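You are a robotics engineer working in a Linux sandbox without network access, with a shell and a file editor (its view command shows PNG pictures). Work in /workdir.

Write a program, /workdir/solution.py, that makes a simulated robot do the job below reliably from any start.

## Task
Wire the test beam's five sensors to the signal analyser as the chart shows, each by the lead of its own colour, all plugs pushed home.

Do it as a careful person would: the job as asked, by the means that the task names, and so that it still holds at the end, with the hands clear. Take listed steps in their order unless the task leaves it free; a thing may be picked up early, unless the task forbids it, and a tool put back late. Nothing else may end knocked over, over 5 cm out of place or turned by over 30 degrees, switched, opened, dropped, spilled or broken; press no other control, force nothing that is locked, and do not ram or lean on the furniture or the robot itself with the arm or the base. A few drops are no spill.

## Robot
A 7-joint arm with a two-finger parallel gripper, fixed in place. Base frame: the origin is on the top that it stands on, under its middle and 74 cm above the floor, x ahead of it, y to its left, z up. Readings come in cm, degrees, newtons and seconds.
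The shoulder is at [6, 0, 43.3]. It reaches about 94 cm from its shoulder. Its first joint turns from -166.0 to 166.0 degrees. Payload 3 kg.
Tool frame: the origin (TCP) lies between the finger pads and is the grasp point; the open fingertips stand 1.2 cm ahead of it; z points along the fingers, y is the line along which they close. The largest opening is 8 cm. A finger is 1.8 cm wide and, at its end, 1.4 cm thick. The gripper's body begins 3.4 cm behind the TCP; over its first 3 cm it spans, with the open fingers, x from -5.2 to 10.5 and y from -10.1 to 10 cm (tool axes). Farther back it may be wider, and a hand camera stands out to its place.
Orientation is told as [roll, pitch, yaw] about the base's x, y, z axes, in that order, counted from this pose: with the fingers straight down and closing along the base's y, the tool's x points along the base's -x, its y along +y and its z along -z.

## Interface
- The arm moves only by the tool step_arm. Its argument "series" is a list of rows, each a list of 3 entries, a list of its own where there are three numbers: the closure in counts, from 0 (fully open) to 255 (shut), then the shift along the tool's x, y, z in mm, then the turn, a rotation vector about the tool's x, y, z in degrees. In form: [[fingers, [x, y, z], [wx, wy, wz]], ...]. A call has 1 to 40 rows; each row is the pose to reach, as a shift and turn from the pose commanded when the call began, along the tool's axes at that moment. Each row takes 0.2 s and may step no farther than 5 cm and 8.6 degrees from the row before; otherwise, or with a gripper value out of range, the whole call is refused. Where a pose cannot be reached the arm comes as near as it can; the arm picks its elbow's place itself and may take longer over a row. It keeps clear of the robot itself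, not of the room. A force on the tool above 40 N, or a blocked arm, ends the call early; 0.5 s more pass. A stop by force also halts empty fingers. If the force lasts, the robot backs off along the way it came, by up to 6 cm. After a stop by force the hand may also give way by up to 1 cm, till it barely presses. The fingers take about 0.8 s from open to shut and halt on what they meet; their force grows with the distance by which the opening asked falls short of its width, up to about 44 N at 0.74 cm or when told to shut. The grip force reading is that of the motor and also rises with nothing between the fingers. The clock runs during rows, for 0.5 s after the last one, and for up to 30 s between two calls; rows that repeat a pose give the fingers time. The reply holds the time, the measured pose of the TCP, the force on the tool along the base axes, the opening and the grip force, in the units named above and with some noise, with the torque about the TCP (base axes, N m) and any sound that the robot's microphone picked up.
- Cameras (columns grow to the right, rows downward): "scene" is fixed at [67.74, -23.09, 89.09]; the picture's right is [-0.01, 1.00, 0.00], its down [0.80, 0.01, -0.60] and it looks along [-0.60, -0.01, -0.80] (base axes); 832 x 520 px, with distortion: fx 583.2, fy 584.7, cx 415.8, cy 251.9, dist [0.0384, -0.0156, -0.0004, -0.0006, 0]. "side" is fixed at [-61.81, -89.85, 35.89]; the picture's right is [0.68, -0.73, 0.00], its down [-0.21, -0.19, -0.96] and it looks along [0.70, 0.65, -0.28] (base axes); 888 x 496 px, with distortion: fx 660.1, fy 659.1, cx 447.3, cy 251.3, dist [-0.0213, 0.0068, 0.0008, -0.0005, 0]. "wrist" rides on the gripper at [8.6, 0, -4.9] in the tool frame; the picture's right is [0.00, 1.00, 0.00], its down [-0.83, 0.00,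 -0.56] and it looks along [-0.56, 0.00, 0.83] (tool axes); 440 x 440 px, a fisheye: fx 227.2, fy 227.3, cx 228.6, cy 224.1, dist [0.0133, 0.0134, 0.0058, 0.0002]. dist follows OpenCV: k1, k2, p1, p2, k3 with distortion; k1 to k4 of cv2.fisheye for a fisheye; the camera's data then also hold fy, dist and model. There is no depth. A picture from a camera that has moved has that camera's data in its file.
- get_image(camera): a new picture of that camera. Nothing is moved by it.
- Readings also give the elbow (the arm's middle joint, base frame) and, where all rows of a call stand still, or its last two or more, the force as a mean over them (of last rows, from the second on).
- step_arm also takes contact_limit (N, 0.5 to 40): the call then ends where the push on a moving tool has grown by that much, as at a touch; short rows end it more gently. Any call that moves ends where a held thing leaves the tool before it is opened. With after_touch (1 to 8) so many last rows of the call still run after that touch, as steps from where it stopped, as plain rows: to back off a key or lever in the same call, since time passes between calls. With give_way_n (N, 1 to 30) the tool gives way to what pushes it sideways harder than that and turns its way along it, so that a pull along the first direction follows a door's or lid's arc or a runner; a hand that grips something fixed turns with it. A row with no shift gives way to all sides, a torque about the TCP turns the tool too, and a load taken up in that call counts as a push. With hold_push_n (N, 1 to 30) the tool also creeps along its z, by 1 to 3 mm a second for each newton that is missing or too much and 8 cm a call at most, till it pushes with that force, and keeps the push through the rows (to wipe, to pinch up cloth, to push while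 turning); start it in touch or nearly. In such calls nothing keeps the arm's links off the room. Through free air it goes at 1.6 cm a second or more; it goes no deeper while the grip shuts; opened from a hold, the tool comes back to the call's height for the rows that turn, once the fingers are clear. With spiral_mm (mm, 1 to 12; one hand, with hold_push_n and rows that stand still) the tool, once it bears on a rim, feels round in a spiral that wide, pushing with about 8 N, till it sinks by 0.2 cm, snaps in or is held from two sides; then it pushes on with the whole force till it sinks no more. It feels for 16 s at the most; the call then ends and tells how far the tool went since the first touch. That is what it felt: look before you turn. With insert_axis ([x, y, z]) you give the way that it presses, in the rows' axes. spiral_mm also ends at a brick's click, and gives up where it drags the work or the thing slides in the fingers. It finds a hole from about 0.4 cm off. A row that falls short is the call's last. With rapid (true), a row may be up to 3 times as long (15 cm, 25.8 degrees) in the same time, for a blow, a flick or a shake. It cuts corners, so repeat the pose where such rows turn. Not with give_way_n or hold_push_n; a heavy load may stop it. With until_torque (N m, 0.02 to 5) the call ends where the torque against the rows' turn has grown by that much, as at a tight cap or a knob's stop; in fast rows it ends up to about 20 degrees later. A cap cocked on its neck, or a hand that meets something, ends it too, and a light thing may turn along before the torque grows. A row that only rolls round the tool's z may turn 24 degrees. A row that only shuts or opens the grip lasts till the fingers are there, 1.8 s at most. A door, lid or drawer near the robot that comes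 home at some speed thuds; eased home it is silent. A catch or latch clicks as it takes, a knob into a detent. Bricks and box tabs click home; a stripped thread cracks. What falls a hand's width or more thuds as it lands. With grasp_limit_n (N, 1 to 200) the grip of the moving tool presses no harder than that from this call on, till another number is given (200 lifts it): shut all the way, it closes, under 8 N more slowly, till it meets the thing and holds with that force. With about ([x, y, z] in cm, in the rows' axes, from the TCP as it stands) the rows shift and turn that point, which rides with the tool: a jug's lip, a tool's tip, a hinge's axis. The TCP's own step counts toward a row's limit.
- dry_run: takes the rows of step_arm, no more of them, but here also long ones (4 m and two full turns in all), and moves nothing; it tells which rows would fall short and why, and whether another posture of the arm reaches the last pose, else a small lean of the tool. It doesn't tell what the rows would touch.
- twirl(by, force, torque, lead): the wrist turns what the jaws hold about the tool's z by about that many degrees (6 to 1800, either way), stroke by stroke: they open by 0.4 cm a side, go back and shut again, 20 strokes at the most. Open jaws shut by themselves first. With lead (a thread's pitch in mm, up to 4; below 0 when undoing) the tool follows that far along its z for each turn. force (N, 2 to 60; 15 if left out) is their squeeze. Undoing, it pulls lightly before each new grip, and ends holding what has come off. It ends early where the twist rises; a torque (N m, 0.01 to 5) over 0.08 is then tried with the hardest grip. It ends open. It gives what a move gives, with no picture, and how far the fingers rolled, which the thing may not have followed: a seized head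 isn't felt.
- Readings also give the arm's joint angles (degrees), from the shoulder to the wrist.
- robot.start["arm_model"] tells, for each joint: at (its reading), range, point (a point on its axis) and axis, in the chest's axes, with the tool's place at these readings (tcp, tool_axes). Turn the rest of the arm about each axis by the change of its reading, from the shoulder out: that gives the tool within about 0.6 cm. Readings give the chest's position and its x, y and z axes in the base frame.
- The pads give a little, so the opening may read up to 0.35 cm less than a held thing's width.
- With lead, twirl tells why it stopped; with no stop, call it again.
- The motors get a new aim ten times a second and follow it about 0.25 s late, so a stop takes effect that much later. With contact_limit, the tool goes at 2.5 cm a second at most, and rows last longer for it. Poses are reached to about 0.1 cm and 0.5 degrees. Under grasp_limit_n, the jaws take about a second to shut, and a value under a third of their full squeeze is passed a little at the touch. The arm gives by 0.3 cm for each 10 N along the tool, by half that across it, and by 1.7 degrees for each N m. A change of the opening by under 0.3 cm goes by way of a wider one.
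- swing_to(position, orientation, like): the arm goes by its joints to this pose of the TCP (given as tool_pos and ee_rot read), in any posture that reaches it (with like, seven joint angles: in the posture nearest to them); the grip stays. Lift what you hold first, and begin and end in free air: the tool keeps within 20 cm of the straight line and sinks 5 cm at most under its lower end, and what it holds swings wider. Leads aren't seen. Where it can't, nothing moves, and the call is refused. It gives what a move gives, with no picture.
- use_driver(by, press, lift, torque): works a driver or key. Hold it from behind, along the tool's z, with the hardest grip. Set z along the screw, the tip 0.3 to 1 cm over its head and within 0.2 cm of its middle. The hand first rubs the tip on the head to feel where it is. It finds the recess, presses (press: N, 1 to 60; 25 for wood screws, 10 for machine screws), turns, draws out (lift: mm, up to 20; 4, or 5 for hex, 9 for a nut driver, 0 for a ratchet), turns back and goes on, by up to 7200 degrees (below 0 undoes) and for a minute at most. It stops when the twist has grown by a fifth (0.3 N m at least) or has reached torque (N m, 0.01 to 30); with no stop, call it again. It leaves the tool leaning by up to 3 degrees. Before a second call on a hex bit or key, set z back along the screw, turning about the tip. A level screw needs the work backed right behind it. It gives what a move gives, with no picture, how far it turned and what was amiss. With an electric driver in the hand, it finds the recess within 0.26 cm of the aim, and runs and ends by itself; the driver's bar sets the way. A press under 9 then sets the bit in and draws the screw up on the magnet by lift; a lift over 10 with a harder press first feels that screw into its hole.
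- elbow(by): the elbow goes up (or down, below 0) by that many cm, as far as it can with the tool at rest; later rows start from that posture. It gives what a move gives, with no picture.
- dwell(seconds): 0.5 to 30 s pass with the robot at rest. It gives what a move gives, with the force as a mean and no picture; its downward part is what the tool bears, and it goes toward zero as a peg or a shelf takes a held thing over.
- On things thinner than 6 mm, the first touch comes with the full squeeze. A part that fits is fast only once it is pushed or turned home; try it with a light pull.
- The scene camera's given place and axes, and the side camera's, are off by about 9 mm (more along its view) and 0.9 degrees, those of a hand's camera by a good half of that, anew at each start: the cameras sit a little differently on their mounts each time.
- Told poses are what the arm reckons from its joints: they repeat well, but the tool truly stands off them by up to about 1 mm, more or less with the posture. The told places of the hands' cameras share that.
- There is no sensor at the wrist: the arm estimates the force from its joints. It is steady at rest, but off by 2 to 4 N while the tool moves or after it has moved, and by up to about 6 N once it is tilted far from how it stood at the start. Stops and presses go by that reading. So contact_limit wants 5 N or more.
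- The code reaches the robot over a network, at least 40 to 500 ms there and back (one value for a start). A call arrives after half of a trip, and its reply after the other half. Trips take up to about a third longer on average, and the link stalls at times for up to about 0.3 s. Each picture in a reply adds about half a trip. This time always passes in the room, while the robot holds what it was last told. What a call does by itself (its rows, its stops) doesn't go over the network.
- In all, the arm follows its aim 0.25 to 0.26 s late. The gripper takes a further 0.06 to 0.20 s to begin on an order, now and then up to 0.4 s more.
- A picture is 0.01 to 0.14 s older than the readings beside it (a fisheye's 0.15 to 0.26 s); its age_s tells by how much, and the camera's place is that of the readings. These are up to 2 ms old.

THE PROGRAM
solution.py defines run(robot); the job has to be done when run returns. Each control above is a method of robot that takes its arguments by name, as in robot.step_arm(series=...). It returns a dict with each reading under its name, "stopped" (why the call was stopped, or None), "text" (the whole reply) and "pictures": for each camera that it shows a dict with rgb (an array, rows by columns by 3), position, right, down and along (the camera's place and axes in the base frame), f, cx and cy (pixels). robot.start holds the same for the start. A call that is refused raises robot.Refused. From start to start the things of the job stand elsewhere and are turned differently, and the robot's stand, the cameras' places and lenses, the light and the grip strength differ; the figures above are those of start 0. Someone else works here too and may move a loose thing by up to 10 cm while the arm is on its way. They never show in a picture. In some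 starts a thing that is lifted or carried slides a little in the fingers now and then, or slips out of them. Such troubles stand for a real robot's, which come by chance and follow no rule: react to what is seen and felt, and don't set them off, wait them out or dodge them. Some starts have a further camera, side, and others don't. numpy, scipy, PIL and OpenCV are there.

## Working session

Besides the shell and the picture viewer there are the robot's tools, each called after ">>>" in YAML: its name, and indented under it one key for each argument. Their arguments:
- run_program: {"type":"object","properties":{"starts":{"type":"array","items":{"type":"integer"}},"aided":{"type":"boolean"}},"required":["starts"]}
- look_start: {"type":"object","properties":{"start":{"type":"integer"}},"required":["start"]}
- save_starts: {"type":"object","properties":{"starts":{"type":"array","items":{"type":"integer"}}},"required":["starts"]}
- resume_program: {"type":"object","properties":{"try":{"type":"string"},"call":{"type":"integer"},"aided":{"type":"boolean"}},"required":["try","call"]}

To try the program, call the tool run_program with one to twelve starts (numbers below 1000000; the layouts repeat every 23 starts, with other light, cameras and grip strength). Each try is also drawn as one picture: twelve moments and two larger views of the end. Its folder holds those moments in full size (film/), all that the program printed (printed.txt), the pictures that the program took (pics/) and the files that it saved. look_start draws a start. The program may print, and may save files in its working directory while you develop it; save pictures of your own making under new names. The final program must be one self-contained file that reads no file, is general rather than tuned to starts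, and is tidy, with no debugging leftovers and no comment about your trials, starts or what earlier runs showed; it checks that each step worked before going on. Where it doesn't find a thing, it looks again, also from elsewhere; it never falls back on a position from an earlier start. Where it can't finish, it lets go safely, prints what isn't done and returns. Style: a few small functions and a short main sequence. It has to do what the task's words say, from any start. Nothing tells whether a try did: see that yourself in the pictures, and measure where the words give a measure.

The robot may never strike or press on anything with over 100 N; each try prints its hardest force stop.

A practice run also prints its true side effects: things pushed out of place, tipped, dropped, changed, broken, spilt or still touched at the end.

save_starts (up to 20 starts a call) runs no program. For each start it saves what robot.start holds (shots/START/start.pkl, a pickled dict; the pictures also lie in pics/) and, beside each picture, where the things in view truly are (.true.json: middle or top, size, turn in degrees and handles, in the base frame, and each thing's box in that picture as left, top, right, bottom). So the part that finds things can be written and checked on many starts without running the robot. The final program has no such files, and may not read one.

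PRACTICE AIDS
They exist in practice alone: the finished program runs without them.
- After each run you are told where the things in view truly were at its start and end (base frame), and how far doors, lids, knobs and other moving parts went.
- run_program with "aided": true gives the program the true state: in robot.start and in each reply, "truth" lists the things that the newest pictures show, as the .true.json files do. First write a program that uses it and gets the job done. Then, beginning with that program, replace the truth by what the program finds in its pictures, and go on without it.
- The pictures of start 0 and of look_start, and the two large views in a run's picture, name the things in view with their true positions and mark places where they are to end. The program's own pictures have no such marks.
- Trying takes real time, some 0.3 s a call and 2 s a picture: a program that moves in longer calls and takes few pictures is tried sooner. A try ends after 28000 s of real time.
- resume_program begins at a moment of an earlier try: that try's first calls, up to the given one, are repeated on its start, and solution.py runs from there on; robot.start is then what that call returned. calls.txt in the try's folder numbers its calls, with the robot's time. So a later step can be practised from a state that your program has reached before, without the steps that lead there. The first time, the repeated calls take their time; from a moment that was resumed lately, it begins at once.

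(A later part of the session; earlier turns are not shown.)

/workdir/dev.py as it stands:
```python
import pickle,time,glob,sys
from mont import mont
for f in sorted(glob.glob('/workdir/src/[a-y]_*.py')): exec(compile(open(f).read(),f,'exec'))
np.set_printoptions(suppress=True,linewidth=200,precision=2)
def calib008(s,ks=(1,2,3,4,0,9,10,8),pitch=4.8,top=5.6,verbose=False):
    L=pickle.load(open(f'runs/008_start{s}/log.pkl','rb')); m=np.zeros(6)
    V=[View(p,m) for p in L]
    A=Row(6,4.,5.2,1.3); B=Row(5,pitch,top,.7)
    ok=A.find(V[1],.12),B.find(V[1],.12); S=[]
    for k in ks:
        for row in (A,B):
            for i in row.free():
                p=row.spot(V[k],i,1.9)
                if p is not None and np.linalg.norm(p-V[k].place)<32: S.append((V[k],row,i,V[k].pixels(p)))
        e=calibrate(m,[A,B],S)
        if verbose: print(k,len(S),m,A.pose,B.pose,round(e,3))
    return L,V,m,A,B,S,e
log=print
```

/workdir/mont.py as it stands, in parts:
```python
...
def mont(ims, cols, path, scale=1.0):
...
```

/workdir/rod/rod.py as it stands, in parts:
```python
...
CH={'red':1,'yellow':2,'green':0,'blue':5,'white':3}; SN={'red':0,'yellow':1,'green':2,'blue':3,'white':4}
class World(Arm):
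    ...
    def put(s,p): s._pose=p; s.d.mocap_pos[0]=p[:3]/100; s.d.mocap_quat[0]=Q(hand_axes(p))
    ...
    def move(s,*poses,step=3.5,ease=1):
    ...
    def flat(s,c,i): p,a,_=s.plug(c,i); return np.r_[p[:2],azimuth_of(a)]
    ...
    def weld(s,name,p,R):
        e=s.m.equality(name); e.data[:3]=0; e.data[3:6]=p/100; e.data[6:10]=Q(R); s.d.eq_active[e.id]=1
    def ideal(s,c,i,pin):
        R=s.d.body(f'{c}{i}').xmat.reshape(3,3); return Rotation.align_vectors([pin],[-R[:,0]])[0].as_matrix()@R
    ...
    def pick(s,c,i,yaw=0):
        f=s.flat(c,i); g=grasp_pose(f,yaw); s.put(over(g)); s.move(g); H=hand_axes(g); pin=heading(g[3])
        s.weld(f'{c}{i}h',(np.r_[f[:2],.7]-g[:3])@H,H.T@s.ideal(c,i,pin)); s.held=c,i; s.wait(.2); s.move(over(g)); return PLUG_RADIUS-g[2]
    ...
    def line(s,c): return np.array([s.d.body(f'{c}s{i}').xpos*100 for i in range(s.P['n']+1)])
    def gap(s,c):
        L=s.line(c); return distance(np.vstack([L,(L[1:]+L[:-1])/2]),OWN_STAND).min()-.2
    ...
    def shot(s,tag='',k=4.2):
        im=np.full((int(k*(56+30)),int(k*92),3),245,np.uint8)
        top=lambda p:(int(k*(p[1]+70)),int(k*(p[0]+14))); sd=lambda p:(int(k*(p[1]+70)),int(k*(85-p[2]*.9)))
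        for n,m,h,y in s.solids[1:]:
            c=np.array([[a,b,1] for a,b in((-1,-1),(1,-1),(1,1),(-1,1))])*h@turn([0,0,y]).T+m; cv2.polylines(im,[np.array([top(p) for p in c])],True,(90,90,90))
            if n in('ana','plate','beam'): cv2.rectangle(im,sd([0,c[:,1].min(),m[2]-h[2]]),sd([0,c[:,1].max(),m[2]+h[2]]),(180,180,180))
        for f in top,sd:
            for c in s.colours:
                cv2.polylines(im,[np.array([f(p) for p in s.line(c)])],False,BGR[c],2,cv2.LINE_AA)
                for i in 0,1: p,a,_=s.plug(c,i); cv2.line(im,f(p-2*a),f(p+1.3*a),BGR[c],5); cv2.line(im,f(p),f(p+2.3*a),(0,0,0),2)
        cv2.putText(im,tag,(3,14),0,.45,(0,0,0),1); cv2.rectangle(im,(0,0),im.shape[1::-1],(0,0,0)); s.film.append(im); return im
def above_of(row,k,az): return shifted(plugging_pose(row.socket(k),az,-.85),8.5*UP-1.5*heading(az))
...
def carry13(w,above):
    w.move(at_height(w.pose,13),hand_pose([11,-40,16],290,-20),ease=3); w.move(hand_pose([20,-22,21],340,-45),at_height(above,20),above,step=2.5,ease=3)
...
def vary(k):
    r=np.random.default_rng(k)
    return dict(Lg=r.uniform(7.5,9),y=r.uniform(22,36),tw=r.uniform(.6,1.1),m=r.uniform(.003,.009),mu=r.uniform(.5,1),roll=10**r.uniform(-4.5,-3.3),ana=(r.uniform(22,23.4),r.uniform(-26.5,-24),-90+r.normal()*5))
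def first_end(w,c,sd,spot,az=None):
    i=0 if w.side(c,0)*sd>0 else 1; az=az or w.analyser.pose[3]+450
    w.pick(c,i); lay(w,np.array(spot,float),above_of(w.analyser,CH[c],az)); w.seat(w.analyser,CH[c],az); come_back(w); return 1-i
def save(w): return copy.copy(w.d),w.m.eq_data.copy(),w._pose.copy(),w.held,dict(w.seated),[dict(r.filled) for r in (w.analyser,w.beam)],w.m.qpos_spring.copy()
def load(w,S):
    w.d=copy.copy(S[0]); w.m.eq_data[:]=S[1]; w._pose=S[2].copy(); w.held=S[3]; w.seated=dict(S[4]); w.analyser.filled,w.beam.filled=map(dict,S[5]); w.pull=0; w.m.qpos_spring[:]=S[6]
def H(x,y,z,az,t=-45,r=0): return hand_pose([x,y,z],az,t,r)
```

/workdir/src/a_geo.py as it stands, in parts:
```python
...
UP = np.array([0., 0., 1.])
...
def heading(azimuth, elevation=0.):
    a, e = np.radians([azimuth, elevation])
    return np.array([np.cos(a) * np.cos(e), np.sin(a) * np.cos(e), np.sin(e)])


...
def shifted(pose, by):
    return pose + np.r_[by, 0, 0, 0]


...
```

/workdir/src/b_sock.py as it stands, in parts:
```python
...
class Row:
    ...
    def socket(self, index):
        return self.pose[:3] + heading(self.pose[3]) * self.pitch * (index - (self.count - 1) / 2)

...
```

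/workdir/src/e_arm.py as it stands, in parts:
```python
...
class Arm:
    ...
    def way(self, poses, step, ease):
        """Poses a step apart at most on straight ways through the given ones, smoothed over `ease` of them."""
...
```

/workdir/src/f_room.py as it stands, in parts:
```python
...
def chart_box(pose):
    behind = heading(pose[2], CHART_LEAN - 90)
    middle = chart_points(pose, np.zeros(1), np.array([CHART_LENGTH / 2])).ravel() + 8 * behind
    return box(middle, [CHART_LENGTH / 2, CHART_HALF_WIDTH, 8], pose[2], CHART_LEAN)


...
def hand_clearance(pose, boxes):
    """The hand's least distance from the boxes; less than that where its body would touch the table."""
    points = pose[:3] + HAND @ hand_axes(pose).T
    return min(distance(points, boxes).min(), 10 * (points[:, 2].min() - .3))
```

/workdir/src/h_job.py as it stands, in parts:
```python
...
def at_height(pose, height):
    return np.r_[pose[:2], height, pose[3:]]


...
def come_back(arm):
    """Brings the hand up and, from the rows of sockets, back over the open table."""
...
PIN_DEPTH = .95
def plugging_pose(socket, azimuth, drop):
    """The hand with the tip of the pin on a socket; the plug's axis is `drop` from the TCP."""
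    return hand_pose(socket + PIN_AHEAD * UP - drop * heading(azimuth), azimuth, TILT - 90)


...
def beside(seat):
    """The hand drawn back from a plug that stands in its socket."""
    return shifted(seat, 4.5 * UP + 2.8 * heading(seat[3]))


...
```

View /workdir/v/a.png

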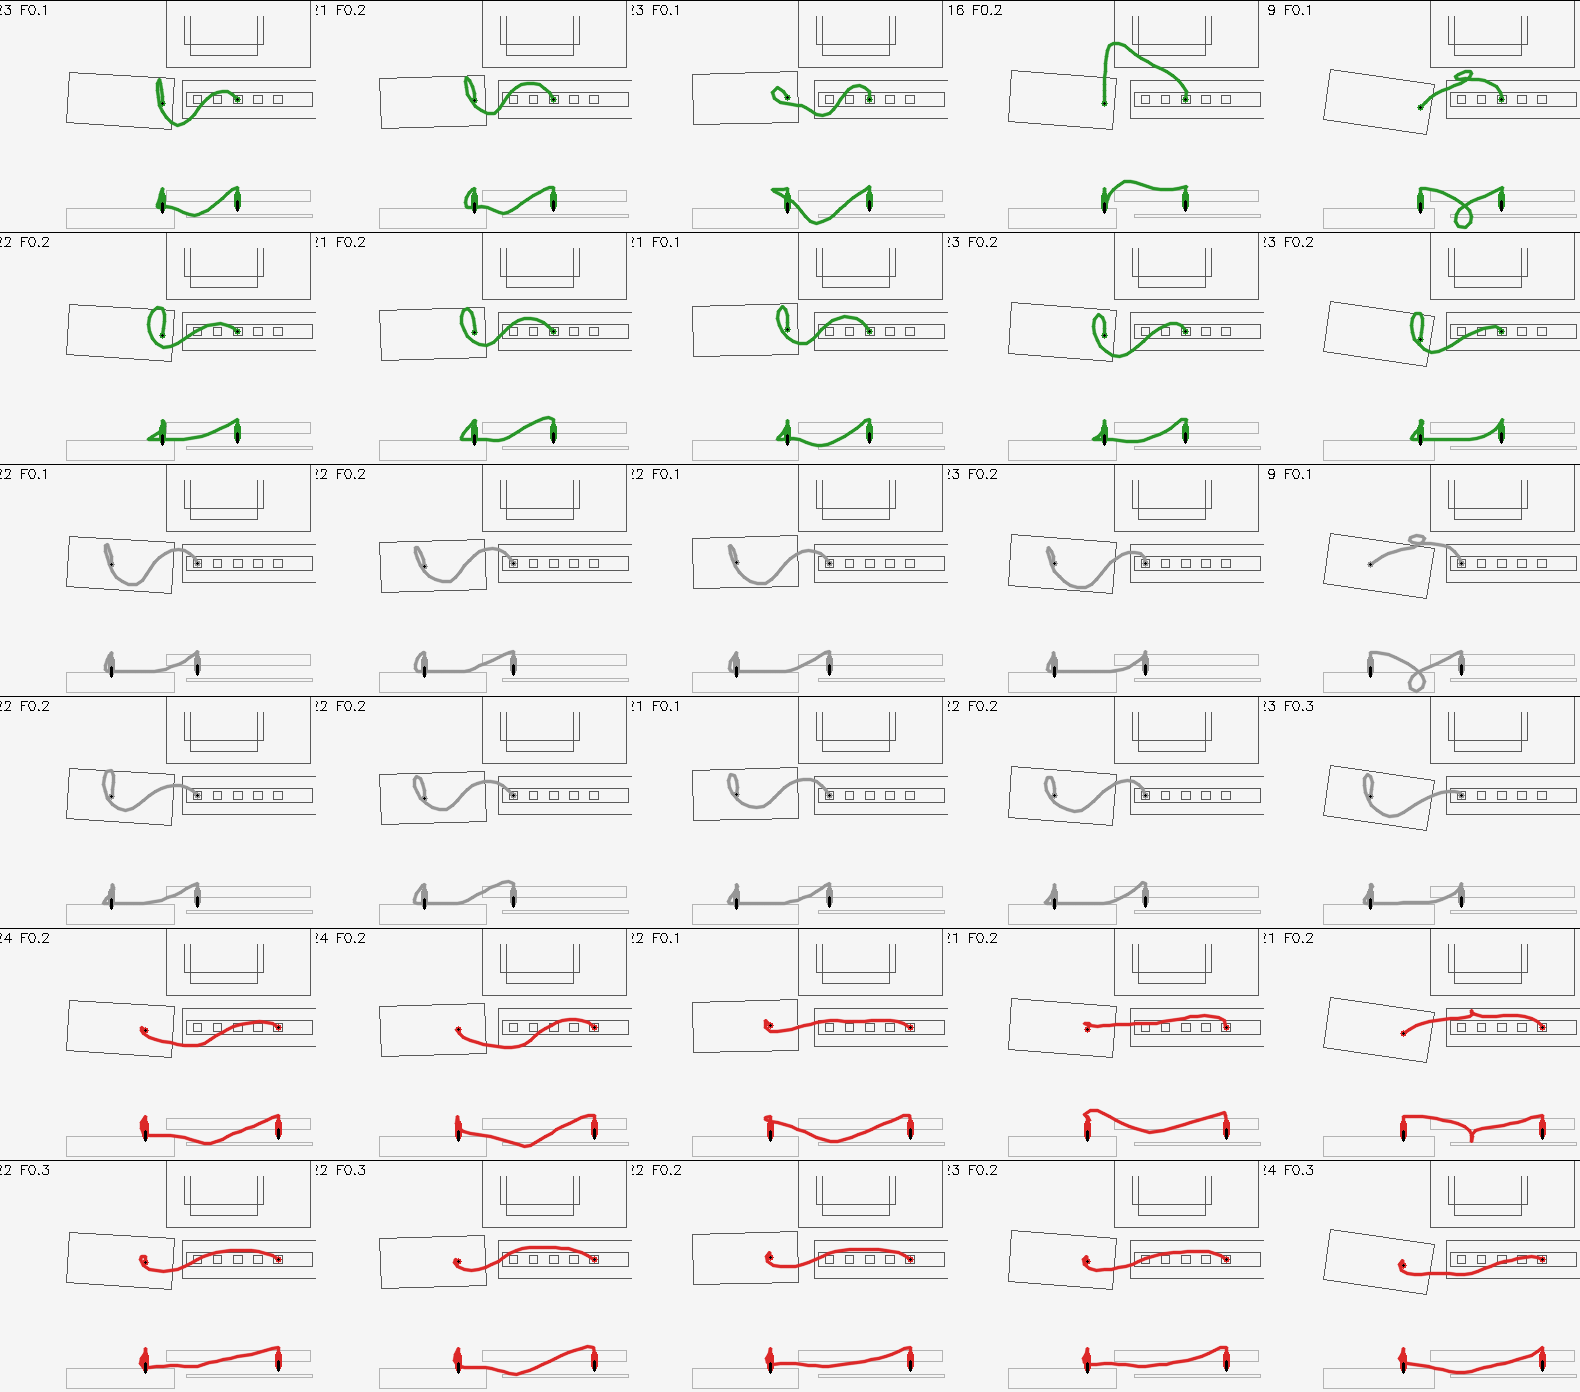

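```bash
cd /workdir/rod && cat >> rod.py <<'E'
SPOT={'green':(0,-38,222),'white':(3,-48,228),'red':(2,-44,230),'yellow':(2,-46,228),'blue':(-2,-54,218)}
def dense(L): return np.vstack([L[:-1]+(L[1:]-L[:-1])*u for u in (0,.25,.5,.75)])
def cover_of(w,p,skip=()):
    P=np.vstack([dense(w.line(c)) for c in w.colours if c not in skip]); P=P[(P[:,2]>p[2]-.1)&(P[:,2]<p[2]+2.2)]
    return np.linalg.norm(P[:,:2]-p[:2],axis=1).min(initial=9)
_seat=World.seat
def seat(s,row,k,az):
    c,i=s.held; t=plugging_pose(row.socket(k),az,-.85); s.move(shifted(t,1.6*UP),ease=3); s.move(shifted(t,.1*UP),step=.8); s.cover=cover_of(s,row.socket(k)); s.move(shifted(t,-PIN_DEPTH*UP),step=.6)
    s.weld(f'{c}{i}w',row.socket(k)+1.33*UP,s.ideal(c,i,-UP)); s.d.eq_active[s.m.equality(f'{c}{i}h').id]=0; s.held=None; s.seated[c]=1; row.filled[k]=c
    s.move(beside(s.pose))
World.seat=seat
def dump(w,f): S=save(w); pickle.dump(((w.d.qpos.copy(),w.d.qvel.copy(),w.d.eq_active.copy(),w.d.mocap_pos.copy(),w.d.mocap_quat.copy()),)+S[1:],open(f,'wb'))
def undump(w,f):
    S=pickle.load(open(f,'rb')); w.d.qpos[:],w.d.qvel[:],w.d.eq_active[:],w.d.mocap_pos[:],w.d.mocap_quat[:]=S[0]; load(w,(w.d,)+S[1:]); mujoco.mj_forward(w.m,w.d)
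ALL=['yellow','blue','red','white','green']
def trim(im): return im[:,70:][[*range(0,16),*range(50,215),*range(280,361)]]
E
sed -i "s/cv2.putText(im,tag,(3,14)/cv2.putText(im,tag,(73,14)/" rod.py
cat > c5.py <<'E'
from rod import *
def one(k):
    t=time.time(); w=World(ALL,**vary(k)); o=f'{k}'
    for c in ALL[:4]:
        j=first_end(w,c,1,SPOT[c]); o+=f' | {c[0]} c{w.cover:.1f} {w.flat(c,j).round()}'; w.pick(c,j); carry13(w,above_of(w.beam,SN[c],360)); w.seat(w.beam,SN[c],360); come_back(w); o+=f' c{w.cover:.1f} g{w.gap(c):.1f}'; w.shot()
    dump(w,f'ctx{k}.pkl'); return o+f' {time.time()-t:.0f}s',w.film
if __name__=='__main__':
    R=Pool(2).map(one,range(4),1)
    for o,_ in R: print(o)
    mont([f for _,F in R for f in F],4,'/workdir/v/a.png',.9)
E
time python c5.py
```

```text
0 | y c9.0 [   2.  -41. -126.] c8.6 g4.6 | b c9.0 [  -2.  -50. -137.] c2.7 g3.4 | r c5.3 [   4.  -38. -123.] c9.0 g4.0 | w c7.5 [   3.  -44. -125.] c3.2 g2.0 277s
1 | y c9.0 [   5.  -45. -116.] c9.0 g4.2 | b c9.0 [   4.  -51. -126.] c2.6 g4.3 | r c0.4 [   2.  -41. -125.] c9.0 g1.6 | w c8.6 [  8. -56. -97.] c2.2 g0.1 306s
2 | y c8.9 [   3.  -46. -115.] c9.0 g-0.7 | b c9.0 [  -1.  -53. -135.] c9.0 g4.5 | r c4.0 [  8. -45. -95.] c9.0 g-0.0 | w c6.5 [   4.  -38. -140.] c5.4 g2.0 261s
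3 | y c7.5 [   5.  -45. -121.] c7.4 g5.3 | b c6.1 [   3.  -51. -127.] c1.7 g5.1 | r c3.5 [   2.  -43. -126.] c9.0 g3.8 | w c6.1 [   3.  -42. -129.] c0.4 g2.3 266s
real	9m33.180s
user	18m22.019s
sys	0m0.301s
```

View /workdir/v/a.png

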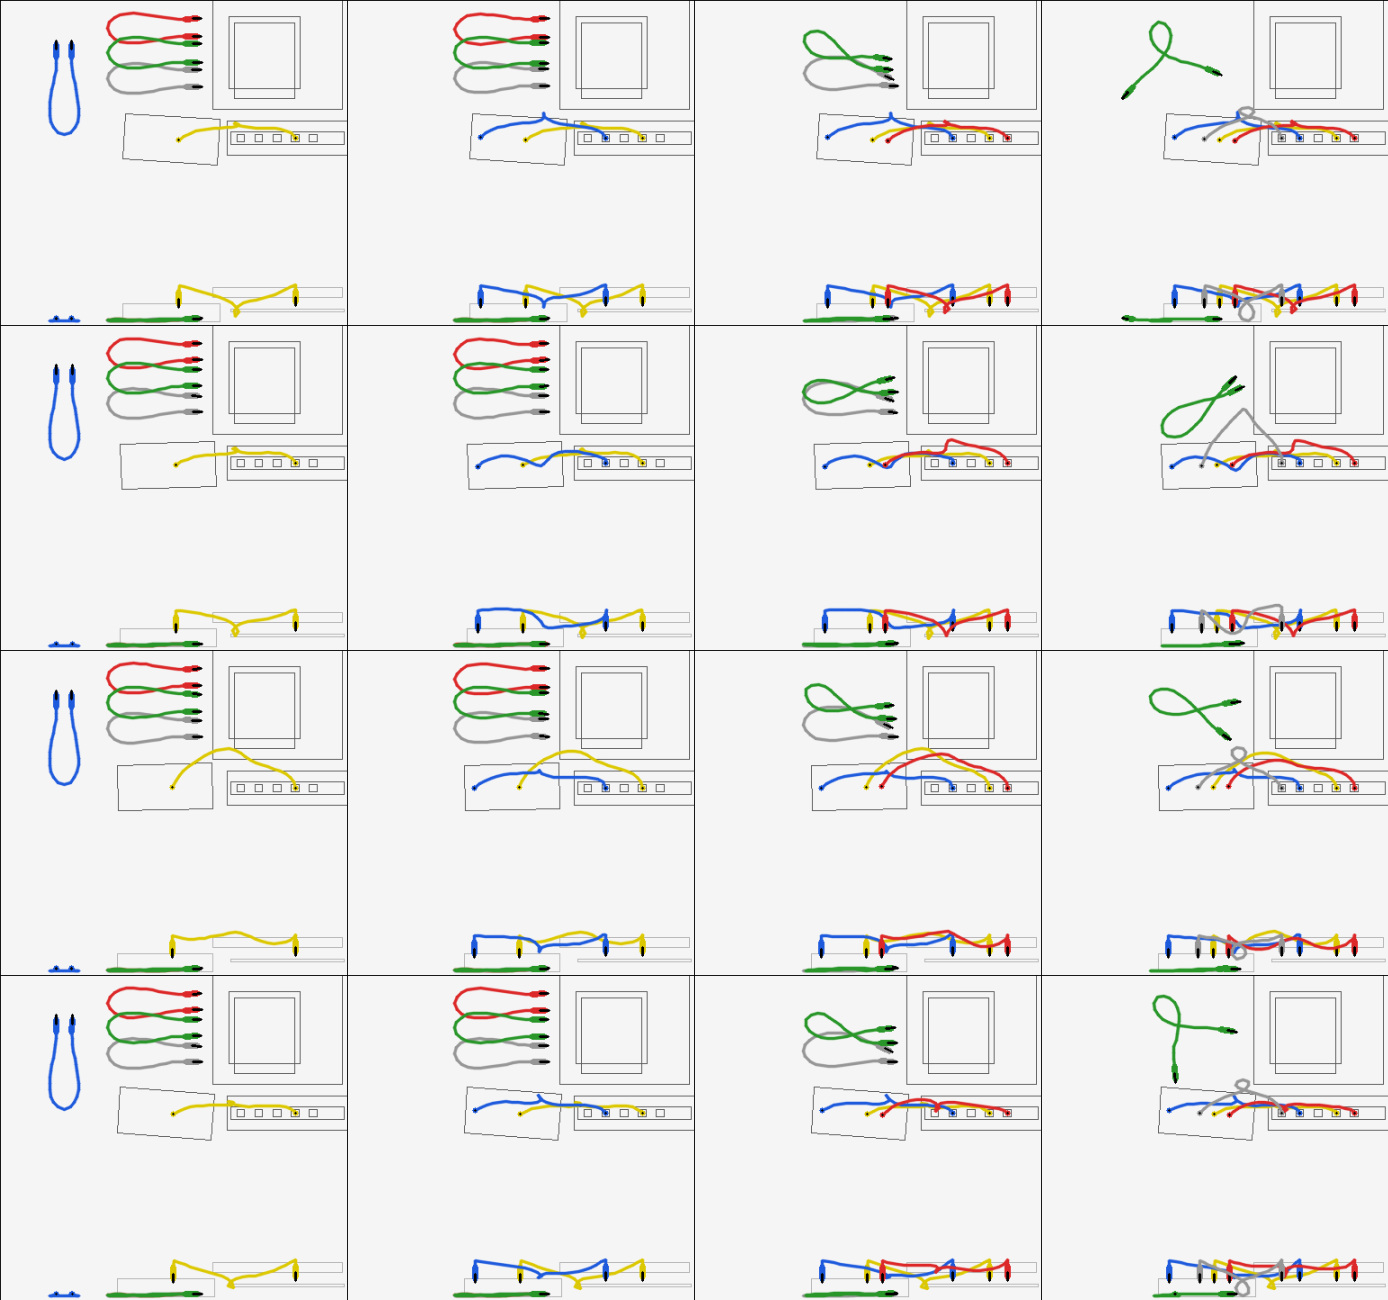

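```bash
cd /workdir/rod && cat >> rod.py <<'E'
def grow(w,c,P):
    n=World((w.colours if w else [])+[c],**P)
    if w:
        n.d.qpos[:w.m.nq]=w.d.qpos; n.m.qpos_spring[:w.m.nq]=w.m.qpos_spring; n.m.eq_data[:w.m.neq]=w.m.eq_data; n.d.eq_active[:w.m.neq]=w.d.eq_active; n.d.qvel[:]=0; n.d.qacc_warmstart[:]=0
        n.seated=dict(w.seated); n.film=w.film; n.analyser.filled=dict(w.analyser.filled); n.beam.filled=dict(w.beam.filled); mujoco.mj_forward(n.m,n.d)
    return n
def seat_side(s,row,k,az):
    c,i=s.held; t=plugging_pose(row.socket(k),az,-.85); s.cover0=cover_of(s,row.socket(k)); e=heading(az)
    s.move(shifted(t,2.2*e+.3*UP),ease=3); s.move(shifted(t,-.9*e+.25*UP),shifted(t,.2*UP),step=.6); s.cover=cover_of(s,row.socket(k)); s.move(shifted(t,-PIN_DEPTH*UP),step=.6)
    s.weld(f'{c}{i}w',row.socket(k)+1.33*UP,s.ideal(c,i,-UP)); s.d.eq_active[s.m.equality(f'{c}{i}h').id]=0; s.held=None; s.seated[c]=1; row.filled[k]=c
    s.move(beside(s.pose))
E
cat > c6.py <<'E'
from rod import *
def wrapv(w,A,ab,S=18,E=5,z=15,N=8):
    w.move(at_height(w.pose,11),H(A[0]-11,A[1]-S-4,z,280,-15),H(A[0]+E-2,A[1]-S,z,310),H(A[0]+E+1,A[1]-7,z,330),H(A[0]+E,A[1]+N,z+1,345),ab,step=2.5,ease=3)
V=[dict(),dict(S=12),dict(S=24),dict(E=8),dict(z=13),dict(z=19)]
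def one(a):
    c,sd,k=a; w=World([c],**vary(k)); j=first_end(w,c,sd,SPOT[c]); o=f'{c[0]}{"RxL"[sd+1]}{k}'; w.pick(c,j); S=save(w)
    for v in V:
        load(w,S); wrapv(w,w.analyser.socket(CH[c]),above_of(w.beam,SN[c],360),**v); w.seat(w.beam,SN[c],360); come_back(w); L=w.line(c); t=f'{w.gap(c):4.1f} x{L[:,0].mean():.0f} F{w.pull:.1f}'; o+=' | '+t; w.shot(str(v)+t)
    return o,w.film
if __name__=='__main__':
    J=[(c,-1,k) for c in sys.argv[1:] for k in range(4)]
    R=Pool(2).map(one,J,1)
    for o,_ in R: print(o)
    mont([trim(f) for _,F in R for f in F],len(V),'/workdir/v/a.png',.75)
E
time python c6.py green yellow
```

```text
gR0 |  0.0 x18 F0.1 |  0.0 x18 F0.1 |  0.0 x18 F0.1 | -0.0 x20 F0.2 |  0.0 x18 F0.1 |  1.8 x22 F0.1
gR1 | -1.0 x16 F0.2 | -1.0 x16 F0.2 | -1.0 x16 F0.2 |  3.8 x22 F0.2 | -1.0 x16 F0.2 | -1.0 x16 F0.2
gR2 |  2.2 x18 F0.1 |  2.2 x18 F0.1 |  2.2 x18 F0.1 |  3.4 x21 F0.1 |  2.0 x18 F0.1 |  3.4 x21 F0.1
gR3 |  4.0 x19 F0.2 |  4.0 x19 F0.2 |  4.0 x19 F0.2 |  4.1 x22 F0.2 |  3.6 x19 F0.2 |  4.1 x22 F0.2
yR0 | -0.0 x19 F0.1 | -0.0 x19 F0.1 |  0.0 x19 F0.2 |  5.3 x23 F0.3 | -0.0 x19 F0.1 |  5.0 x22 F0.4
yR1 |  2.5 x20 F0.2 |  2.5 x20 F0.2 |  2.5 x20 F0.2 |  4.5 x22 F0.3 |  2.7 x20 F0.2 |  2.5 x20 F0.2
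yR2 |  2.2 x20 F0.1 |  2.1 x20 F0.1 |  5.3 x22 F0.3 |  5.2 x22 F0.3 |  0.3 x19 F0.1 |  5.4 x22 F0.3
yR3 |  1.3 x20 F0.2 |  1.1 x20 F0.2 |  3.3 x20 F0.2 |  5.3 x22 F0.3 |  2.7 x20 F0.2 |  5.4 x22 F0.3
real	1m36.928s
user	3m11.201s
sys	0m0.173s
```

View /workdir/v/a.png

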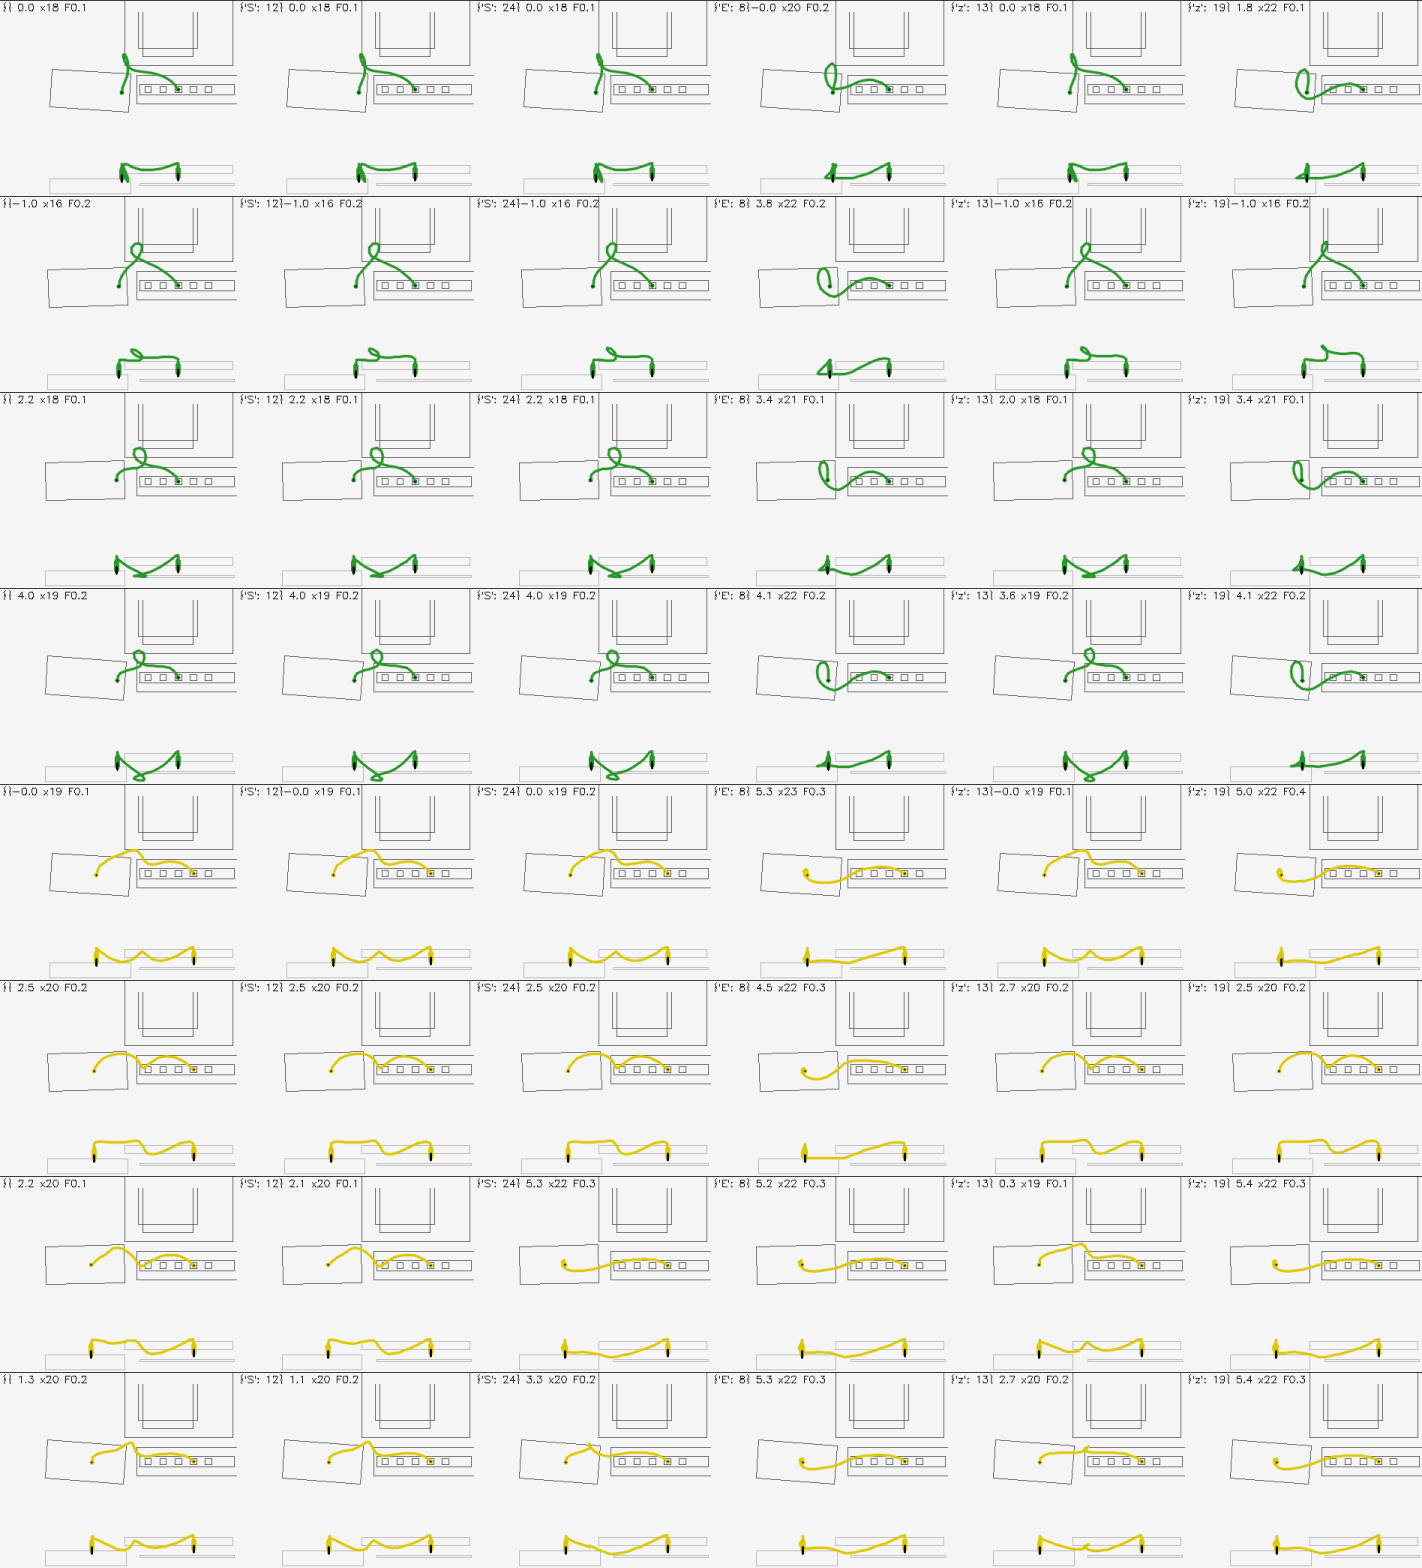

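```bash
cd /workdir/rod && grep -h "] survey" ../runs/01*/log.txt ../runs/009*/log.txt | sed 's/{.*//' | awk -F'[][]' '{print $6,"|",$8,"|",$10}' | sort -u | awk 'NR%2==0' | head -12; grep -n "^CHART" ../src/d_chart.py; cat > c7.py <<'E'
from rod import *
def wrapv(w,A,ab,S=20,E=11,z=22,N=8,a=0):
    w.move(at_height(w.pose,13),H(A[0]-11,A[1]-S-4,z-4,280,-15),H(A[0]+E-5,A[1]-S,z,310+a),H(A[0]+E,A[1]-8,z,325+a),H(A[0]+E-1,A[1]+N,z-1,340+a),ab,step=2.5,ease=3)
V=[dict(),dict(S=13),dict(E=8),dict(E=14),dict(z=18),dict(z=26),dict(z=30,S=15),dict(a=-30)]
def one(a):
    c,sd,k=a; w=World([c],**vary(k)); j=first_end(w,c,sd,SPOT[c]); o=f'{c[0]}{"RxL"[sd+1]}{k}'; w.pick(c,j); S=save(w)
    for v in V:
        load(w,S); wrapv(w,w.analyser.socket(CH[c]),above_of(w.beam,SN[c],360),**v); w.seat(w.beam,SN[c],360); come_back(w); L=w.line(c); t=f'{w.gap(c):4.1f} x{L[:,0].mean():.0f} F{w.pull:.1f}'; o+=' | '+t; w.shot(str(v)+t)
    return o,w.film
if __name__=='__main__':
    J=[(c,-1,k) for c in sys.argv[1:] for k in range(6)]
    R=Pool(2).map(one,J,1)
    for o,_ in R: print(o)
    mont([trim(f) for _,F in R[:6] for f in F],len(V),'/workdir/v/a.png',.7)
E
time python c7.py green red
```

```text
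 22.24 -25.17   5.28 -92.78 |  22.5    3.46   5.71 -90.01 |  37.25 -11.88  -2.38
 22.25 -25.15   5.26 -92.75 |  22.49   3.46   5.68 -89.95 |  37.03 -11.75  -3.38
 22.25 -25.24   5.28 -94.03 |  22.44   3.47   5.68 -89.99 |  38.84  -7.38 -18.38
 22.25 -25.25   5.31 -94.03 |  22.45   3.46   5.71 -89.98 |  38.97  -7.38 -18.38
 22.38 -23.7    5.3  -89.71 |  22.07   3.52   5.72 -86.08 | 37.28 -3.5   1.  
 22.63 -25.7    5.26 -88.67 |  22.5    3.29   5.66 -90.07 |  38.   -11.44   9.25
 22.64 -25.71   5.32 -88.63 |  22.54   3.28   5.7  -90.16 |  38.41 -11.5    8.75
 22.64 -25.72   5.3  -88.71 |  22.54   3.29   5.65 -90.12 |  38.22 -11.5    9.62
 23.14 -26.22   5.26 -88.46 |  22.41   3.46   5.68 -89.92 |  38.53  -7.5  -11.38
 23.16 -26.23   5.27 -88.44 |  22.42   3.48   5.69 -89.89 |  38.53  -7.5  -11.38
 23.16 -26.24   5.29 -88.48 |  22.45   3.46   5.71 -89.99 |  38.69  -7.5  -11.25
5:CHART_LEAN = 60
6:CHART_HALF_WIDTH, CHART_LENGTH = 21., 30.4
7:CHART_ROWS = 21. - 4.5 * np.arange(5)
gR0 |  2.2 x22 F0.1 |  2.2 x22 F0.1 |  2.2 x22 F0.1 |  3.0 x23 F0.1 |  2.0 x22 F0.1 | -1.0 x18 F0.1 | -1.0 x18 F0.1 |  2.6 x23 F0.1
gR1 | -1.0 x16 F0.2 | -1.0 x16 F0.2 | -1.0 x16 F0.2 | -1.0 x16 F0.2 |  3.7 x22 F0.2 | -1.0 x16 F0.2 | -1.0 x16 F0.2 |  3.7 x22 F0.2
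gR2 |  3.6 x21 F0.1 |  3.6 x21 F0.1 |  3.5 x21 F0.1 |  3.8 x21 F0.1 |  3.5 x21 F0.1 |  4.3 x23 F0.1 |  0.0 x18 F0.1 |  3.6 x21 F0.1
gR3 |  4.9 x23 F0.2 |  4.9 x23 F0.2 |  4.4 x23 F0.2 |  5.1 x24 F0.2 |  4.4 x23 F0.2 |  5.3 x24 F0.2 |  6.5 x26 F0.2 |  5.0 x24 F0.2
gR4 | -1.0 x18 F0.1 | -1.0 x18 F0.1 | -1.0 x18 F0.1 | -1.0 x18 F0.1 |  4.1 x22 F0.2 | -1.0 x18 F0.1 | -1.0 x18 F0.1 | -1.0 x18 F0.1
gR5 | -1.0 x17 F0.1 | -1.0 x17 F0.1 | -1.0 x16 F0.1 | -1.0 x17 F0.1 |  3.7 x21 F0.2 | -1.0 x16 F0.1 | -1.0 x16 F0.1 | -1.0 x17 F0.1
rR0 |  5.2 x22 F0.3 |  5.2 x22 F0.3 |  5.3 x23 F0.3 |  5.2 x22 F0.2 |  5.4 x23 F0.4 | -0.0 x19 F0.1 | -0.0 x19 F0.1 |  5.5 x23 F0.3
rR1 |  0.5 x19 F0.2 |  0.6 x19 F0.2 |  0.4 x19 F0.2 |  4.5 x22 F0.3 |  4.6 x22 F0.3 |  0.5 x19 F0.2 |  0.6 x19 F0.2 |  4.6 x22 F0.3
rR2 |  5.3 x22 F0.2 |  5.2 x22 F0.3 |  5.5 x22 F0.3 |  5.6 x22 F0.2 |  5.2 x22 F0.3 |  5.7 x22 F0.2 |  0.5 x19 F0.1 |  5.6 x22 F0.2
rR3 |  5.6 x23 F0.3 |  5.6 x23 F0.3 |  5.8 x23 F0.3 |  5.5 x23 F0.2 |  5.5 x23 F0.3 |  5.7 x23 F0.2 |  5.7 x22 F0.2 |  5.8 x23 F0.2
rR4 |  2.7 x20 F0.1 |  2.8 x20 F0.1 |  3.0 x20 F0.1 |  2.7 x20 F0.1 |  5.7 x23 F0.4 |  2.9 x20 F0.1 |  3.0 x20 F0.1 |  3.8 x20 F0.2
rR5 |  3.4 x20 F0.2 |  3.3 x20 F0.2 |  3.4 x20 F0.2 |  3.4 x20 F0.2 |  5.3 x22 F0.3 |  3.4 x20 F0.2 |  3.3 x20 F0.2 |  3.2 x20 F0.1
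real	2m53.251s
user	5m42.137s
sys	0m0.223s
```

```bash
cd /workdir/rod && cat > c8.py <<'E'
from rod import *
def path(A,ab,S=20,E=13,E2=6,z=15,z2=17,a=295,M=7):
    return [H(A[0]-11,A[1]-S-4,z-1,270,-15),H(A[0]+E,A[1]-S,z,a),H(A[0]+E2,A[1]-M,z2,a+15),H(A[0]+E2-1,A[1]+8,z2,340),ab]
V=[dict(),dict(S=25),dict(E=16),dict(z=18,z2=18),dict(E2=8),dict(z=13,z2=15),dict(a=270),dict(E=10,E2=9,M=10,z=17,z2=18,a=280)]
def one(a):
    c,sd,k=a; w=World([c],**vary(k)); j=first_end(w,c,sd,SPOT[c]); o=f'{c[0]}{"RxL"[sd+1]}{k}'; w.pick(c,j); S=save(w)
    for v in V:
        load(w,S); w.move(at_height(w.pose,11),*path(w.analyser.socket(CH[c]),above_of(w.beam,SN[c],360),**v),step=2.5,ease=3); w.seat(w.beam,SN[c],360); come_back(w); L=w.line(c); t=f'{w.gap(c):4.1f} x{L[:,0].mean():.0f} F{w.pull:.1f}'; o+=' | '+t; w.shot(str(v)+t)
    return o,w.film
if __name__=='__main__':
    w=World(['green']); w.put(H(0,-38,11,220,45))
    for v in V:
        P=w.way(path(w.analyser.socket(0),above_of(w.beam,2,360),**v),1,1)
        print(v,[round(min(hand_clearance(p,[chart_box(np.array(c))]) for p in P),1) for c in ((37,-11.8,-3),(38.9,-7.4,-18),(38,-11.5,9),(36,-12,15),(37,-3.5,1))])
    J=[(c,-1,k) for c in sys.argv[1:] for k in range(6)]
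    R=Pool(2).map(one,J,1)
    for o,_ in R: print(o)
    mont([trim(f) for _,F in R[:6] for f in F],len(V),'/workdir/v/a.png',.7)
E
time python c8.py green red | sed 's/np.float64//g'
```

```text
{} [(-0.1), (-1.6), (4.7), (4.0), (4.5)]
{'S': 25} [(1.1), (-0.7), (5.8), (4.0), (5.2)]
{'E': 16} [(-1.7), (-2.7), (2.7), (3.1), (3.4)]
{'z': 18, 'z2': 18} [(0.8), (-1.0), (6.0), (4.5), (5.4)]
{'E2': 8} [(-0.3), (-2.0), (4.1), (2.3), (3.5)]
{'z': 13, 'z2': 15} [(-0.9), (-1.9), (3.7), (3.0), (3.6)]
{'a': 270} [(1.7), (-0.1), (5.8), (4.0), (5.2)]
{'E': 10, 'E2': 9, 'M': 10, 'z': 17, 'z2': 18, 'a': 280} [(3.0), (-0.1), (3.8), (2.0), (3.1)]
gR0 |  0.0 x18 F0.1 |  0.0 x18 F0.1 |  0.0 x18 F0.1 |  0.0 x18 F0.1 |  1.7 x21 F0.1 |  0.0 x18 F0.1 |  0.0 x18 F0.1 |  2.0 x22 F0.1
gR1 | -1.0 x16 F0.2 | -1.0 x16 F0.2 | -1.0 x16 F0.2 |  3.8 x22 F0.2 |  3.8 x22 F0.2 | -1.0 x16 F0.2 |  3.8 x22 F0.2 |  3.8 x22 F0.2
gR2 |  0.2 x18 F0.1 |  0.1 x19 F0.1 |  3.4 x21 F0.1 |  3.4 x21 F0.1 |  3.5 x21 F0.1 |  2.2 x18 F0.1 |  3.4 x21 F0.1 |  3.5 x21 F0.1
gR3 |  4.1 x22 F0.2 |  4.1 x22 F0.2 |  4.1 x22 F0.2 |  4.2 x22 F0.2 |  4.3 x22 F0.2 |  4.2 x19 F0.2 |  4.2 x22 F0.2 |  4.3 x23 F0.2
gR4 | -1.0 x18 F0.1 | -0.9 x18 F0.1 | -1.0 x18 F0.1 | -0.9 x18 F0.1 | -1.0 x18 F0.1 | -1.0 x18 F0.1 | -1.0 x18 F0.1 |  3.8 x22 F0.1
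gR5 | -1.0 x17 F0.1 | -1.0 x17 F0.1 | -1.0 x17 F0.1 | -1.0 x17 F0.1 |  3.7 x21 F0.2 | -1.0 x17 F0.1 | -1.0 x17 F0.1 |  3.7 x21 F0.2
rR0 | -0.0 x19 F0.1 | -0.0 x19 F0.1 | -0.0 x19 F0.1 |  0.2 x19 F0.1 |  5.4 x23 F0.3 | -0.0 x19 F0.1 |  0.0 x19 F0.1 |  5.4 x23 F0.3
rR1 |  4.9 x22 F0.3 |  4.9 x22 F0.3 |  4.9 x22 F0.3 |  4.7 x22 F0.3 |  4.9 x22 F0.3 |  5.0 x22 F0.3 |  4.9 x22 F0.3 |  4.8 x22 F0.3
rR2 |  5.5 x22 F0.3 |  5.5 x22 F0.3 |  5.5 x22 F0.3 |  5.5 x22 F0.3 |  5.4 x22 F0.3 |  1.7 x20 F0.2 |  5.5 x22 F0.3 |  5.4 x22 F0.3
rR3 |  5.7 x23 F0.3 |  5.7 x23 F0.3 |  5.7 x23 F0.3 |  5.7 x23 F0.3 |  5.6 x23 F0.3 |  3.2 x21 F0.2 |  5.7 x23 F0.3 |  5.6 x23 F0.3
rR4 |  3.8 x20 F0.2 |  3.8 x20 F0.2 |  3.9 x20 F0.2 |  3.8 x20 F0.2 |  3.9 x20 F0.2 |  3.9 x20 F0.2 |  3.9 x20 F0.2 |  5.6 x23 F0.4
rR5 |  3.2 x20 F0.1 |  3.2 x20 F0.1 |  3.2 x20 F0.1 |  3.1 x20 F0.2 |  5.4 x22 F0.3 |  3.4 x20 F0.1 |  3.3 x20 F0.1 |  5.4 x22 F0.3
real	2m59.576s
user	5m51.143s
sys	0m0.252s
```

```bash
cd /workdir/rod && cat > c9.py <<'E'
from rod import *
def path(A,ab,S=18,E=10,z=16,a=(240,250,290),t=(20,10,-25),N=9,E3=7):
    return [H(A[0]-11,A[1]-S-4,z-2,min(a[0],240),max(t[0],20)),H(A[0]+E-2,A[1]-S,z,a[0],t[0]),H(A[0]+E,A[1]-4,z,a[1],t[1]),H(A[0]+E3,A[1]+N,z+1,a[2],t[2]),ab]
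V=[dict(),dict(a=(220,220,260),t=(30,25,0)),dict(a=(260,270,300),t=(0,-10,-30)),dict(a=(260,270,300),t=(30,25,0)),dict(a=(260,270,300),t=(-45,-45,-45)),dict(z=13),dict(E=7,E3=6),dict(z=20)]
def one(a):
    c,sd,k=a; w=World([c],**vary(k)); j=first_end(w,c,sd,SPOT[c]); o=f'{c[0]}{"RxL"[sd+1]}{k}'; w.pick(c,j); S=save(w)
    for v in V:
        load(w,S); w.move(at_height(w.pose,11),*path(w.analyser.socket(CH[c]),above_of(w.beam,SN[c],360),**v),step=2.5,ease=3); w.seat(w.beam,SN[c],360); come_back(w); L=w.line(c); t=f'{w.gap(c):4.1f} x{L[:,0].mean():.0f} F{w.pull:.1f}'; o+=' | '+t; w.shot(t)
    return o,w.film
if __name__=='__main__':
    w=World(['green']); w.put(H(0,-38,11,220,45))
    for v in V:
        P=w.way(path(w.analyser.socket(0),above_of(w.beam,2,360),**v),1,1)
        print(v,[round(min(hand_clearance(p,[chart_box(np.array(c))]) for p in P),1) for c in ((37,-11.8,-3),(38.9,-7.4,-18),(38,-11.5,9),(36,-12,15),(37,-3.5,1))])
    J=[(c,-1,k) for c in sys.argv[1:] for k in range(6)]
    R=Pool(2).map(one,J,1)
    for o,_ in R: print(o)
    mont([trim(f) for _,F in R[:6] for f in F],len(V),'/workdir/v/a.png',.7)
E
time python c9.py green red | sed 's/np.float64//g'
```

```text
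{} [(4.0), (1.0), (6.5), (4.7), (4.6)]
{'a': (220, 220, 260), 't': (30, 25, 0)} [(4.6), (1.4), (7.5), (5.3), (5.5)]
{'a': (260, 270, 300), 't': (0, -10, -30)} [(4.1), (1.5), (6.6), (4.3), (4.8)]
{'a': (260, 270, 300), 't': (30, 25, 0)} [(4.0), (0.9), (5.7), (4.4), (4.4)]
{'a': (260, 270, 300), 't': (-45, -45, -45)} [(3.1), (0.3), (5.8), (3.8), (3.9)]
{'z': 13} [(2.5), (-0.4), (5.0), (3.2), (3.1)]
{'E': 7, 'E3': 6} [(6.6), (3.6), (7.8), (5.3), (7.2)]
{'z': 20} [(6.0), (2.9), (8.5), (5.3), (6.6)]
gR0 |  1.6 x22 F0.1 |  2.1 x22 F0.2 |  1.7 x21 F0.1 |  1.7 x21 F0.1 |  1.7 x22 F0.1 |  2.0 x22 F0.1 |  0.1 x20 F0.2 |  2.1 x22 F0.1
gR1 |  3.8 x22 F0.2 |  3.7 x22 F0.2 |  3.8 x22 F0.2 |  3.8 x22 F0.2 |  3.8 x22 F0.2 |  3.8 x22 F0.2 |  3.8 x22 F0.2 |  3.7 x22 F0.2
gR2 |  3.4 x21 F0.1 |  3.4 x21 F0.1 |  3.4 x21 F0.1 |  3.4 x21 F0.1 |  3.4 x21 F0.1 |  3.4 x21 F0.1 |  3.4 x21 F0.1 |  3.5 x21 F0.1
gR3 |  4.1 x22 F0.2 |  4.2 x22 F0.2 |  4.1 x22 F0.2 |  4.1 x22 F0.2 |  4.2 x22 F0.2 |  4.0 x22 F0.2 |  3.8 x22 F0.2 |  4.5 x23 F0.2
gR4 |  3.7 x23 F0.2 |  3.5 x22 F0.2 |  3.7 x23 F0.2 |  3.7 x22 F0.2 |  3.7 x23 F0.2 |  3.7 x23 F0.2 |  3.7 x23 F0.2 |  3.5 x22 F0.2
gR5 |  3.6 x21 F0.2 |  3.6 x21 F0.2 |  3.6 x21 F0.2 |  3.6 x21 F0.2 |  3.6 x21 F0.2 |  3.6 x21 F0.2 |  3.6 x21 F0.2 |  3.6 x21 F0.2
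rR0 |  6.4 x23 F0.3 |  6.3 x23 F0.5 |  6.3 x23 F0.3 |  6.3 x23 F0.3 |  6.3 x23 F0.3 |  6.5 x23 F0.4 |  6.4 x23 F0.3 |  5.7 x23 F0.4
rR1 |  5.1 x22 F0.3 |  4.9 x22 F0.2 |  5.1 x22 F0.3 |  5.1 x22 F0.3 |  5.1 x22 F0.3 |  5.2 x22 F0.3 |  5.1 x22 F0.3 |  4.8 x22 F0.3
rR2 |  5.8 x22 F0.3 |  5.8 x22 F0.3 |  5.8 x22 F0.3 |  5.7 x22 F0.3 |  5.8 x22 F0.3 |  5.8 x22 F0.3 |  5.9 x22 F0.3 |  5.7 x22 F0.3
rR3 |  6.0 x23 F0.2 |  5.9 x23 F0.5 |  5.9 x23 F0.3 |  5.8 x23 F0.3 |  6.0 x23 F0.3 |  6.2 x23 F0.3 |  6.0 x23 F0.2 |  5.8 x23 F0.3
rR4 |  5.9 x23 F0.4 |  5.8 x23 F0.7 |  5.9 x23 F0.4 |  5.9 x23 F0.4 |  5.9 x23 F0.4 |  6.1 x23 F0.3 |  5.9 x23 F0.4 |  5.8 x23 F0.4
rR5 |  5.6 x22 F0.3 |  5.6 x22 F0.3 |  5.6 x22 F0.3 |  5.5 x22 F0.3 |  5.5 x22 F0.3 |  5.6 x22 F0.3 |  5.6 x22 F0.3 |  5.5 x22 F0.3
real	3m14.089s
user	6m17.852s
sys	0m0.244s
```

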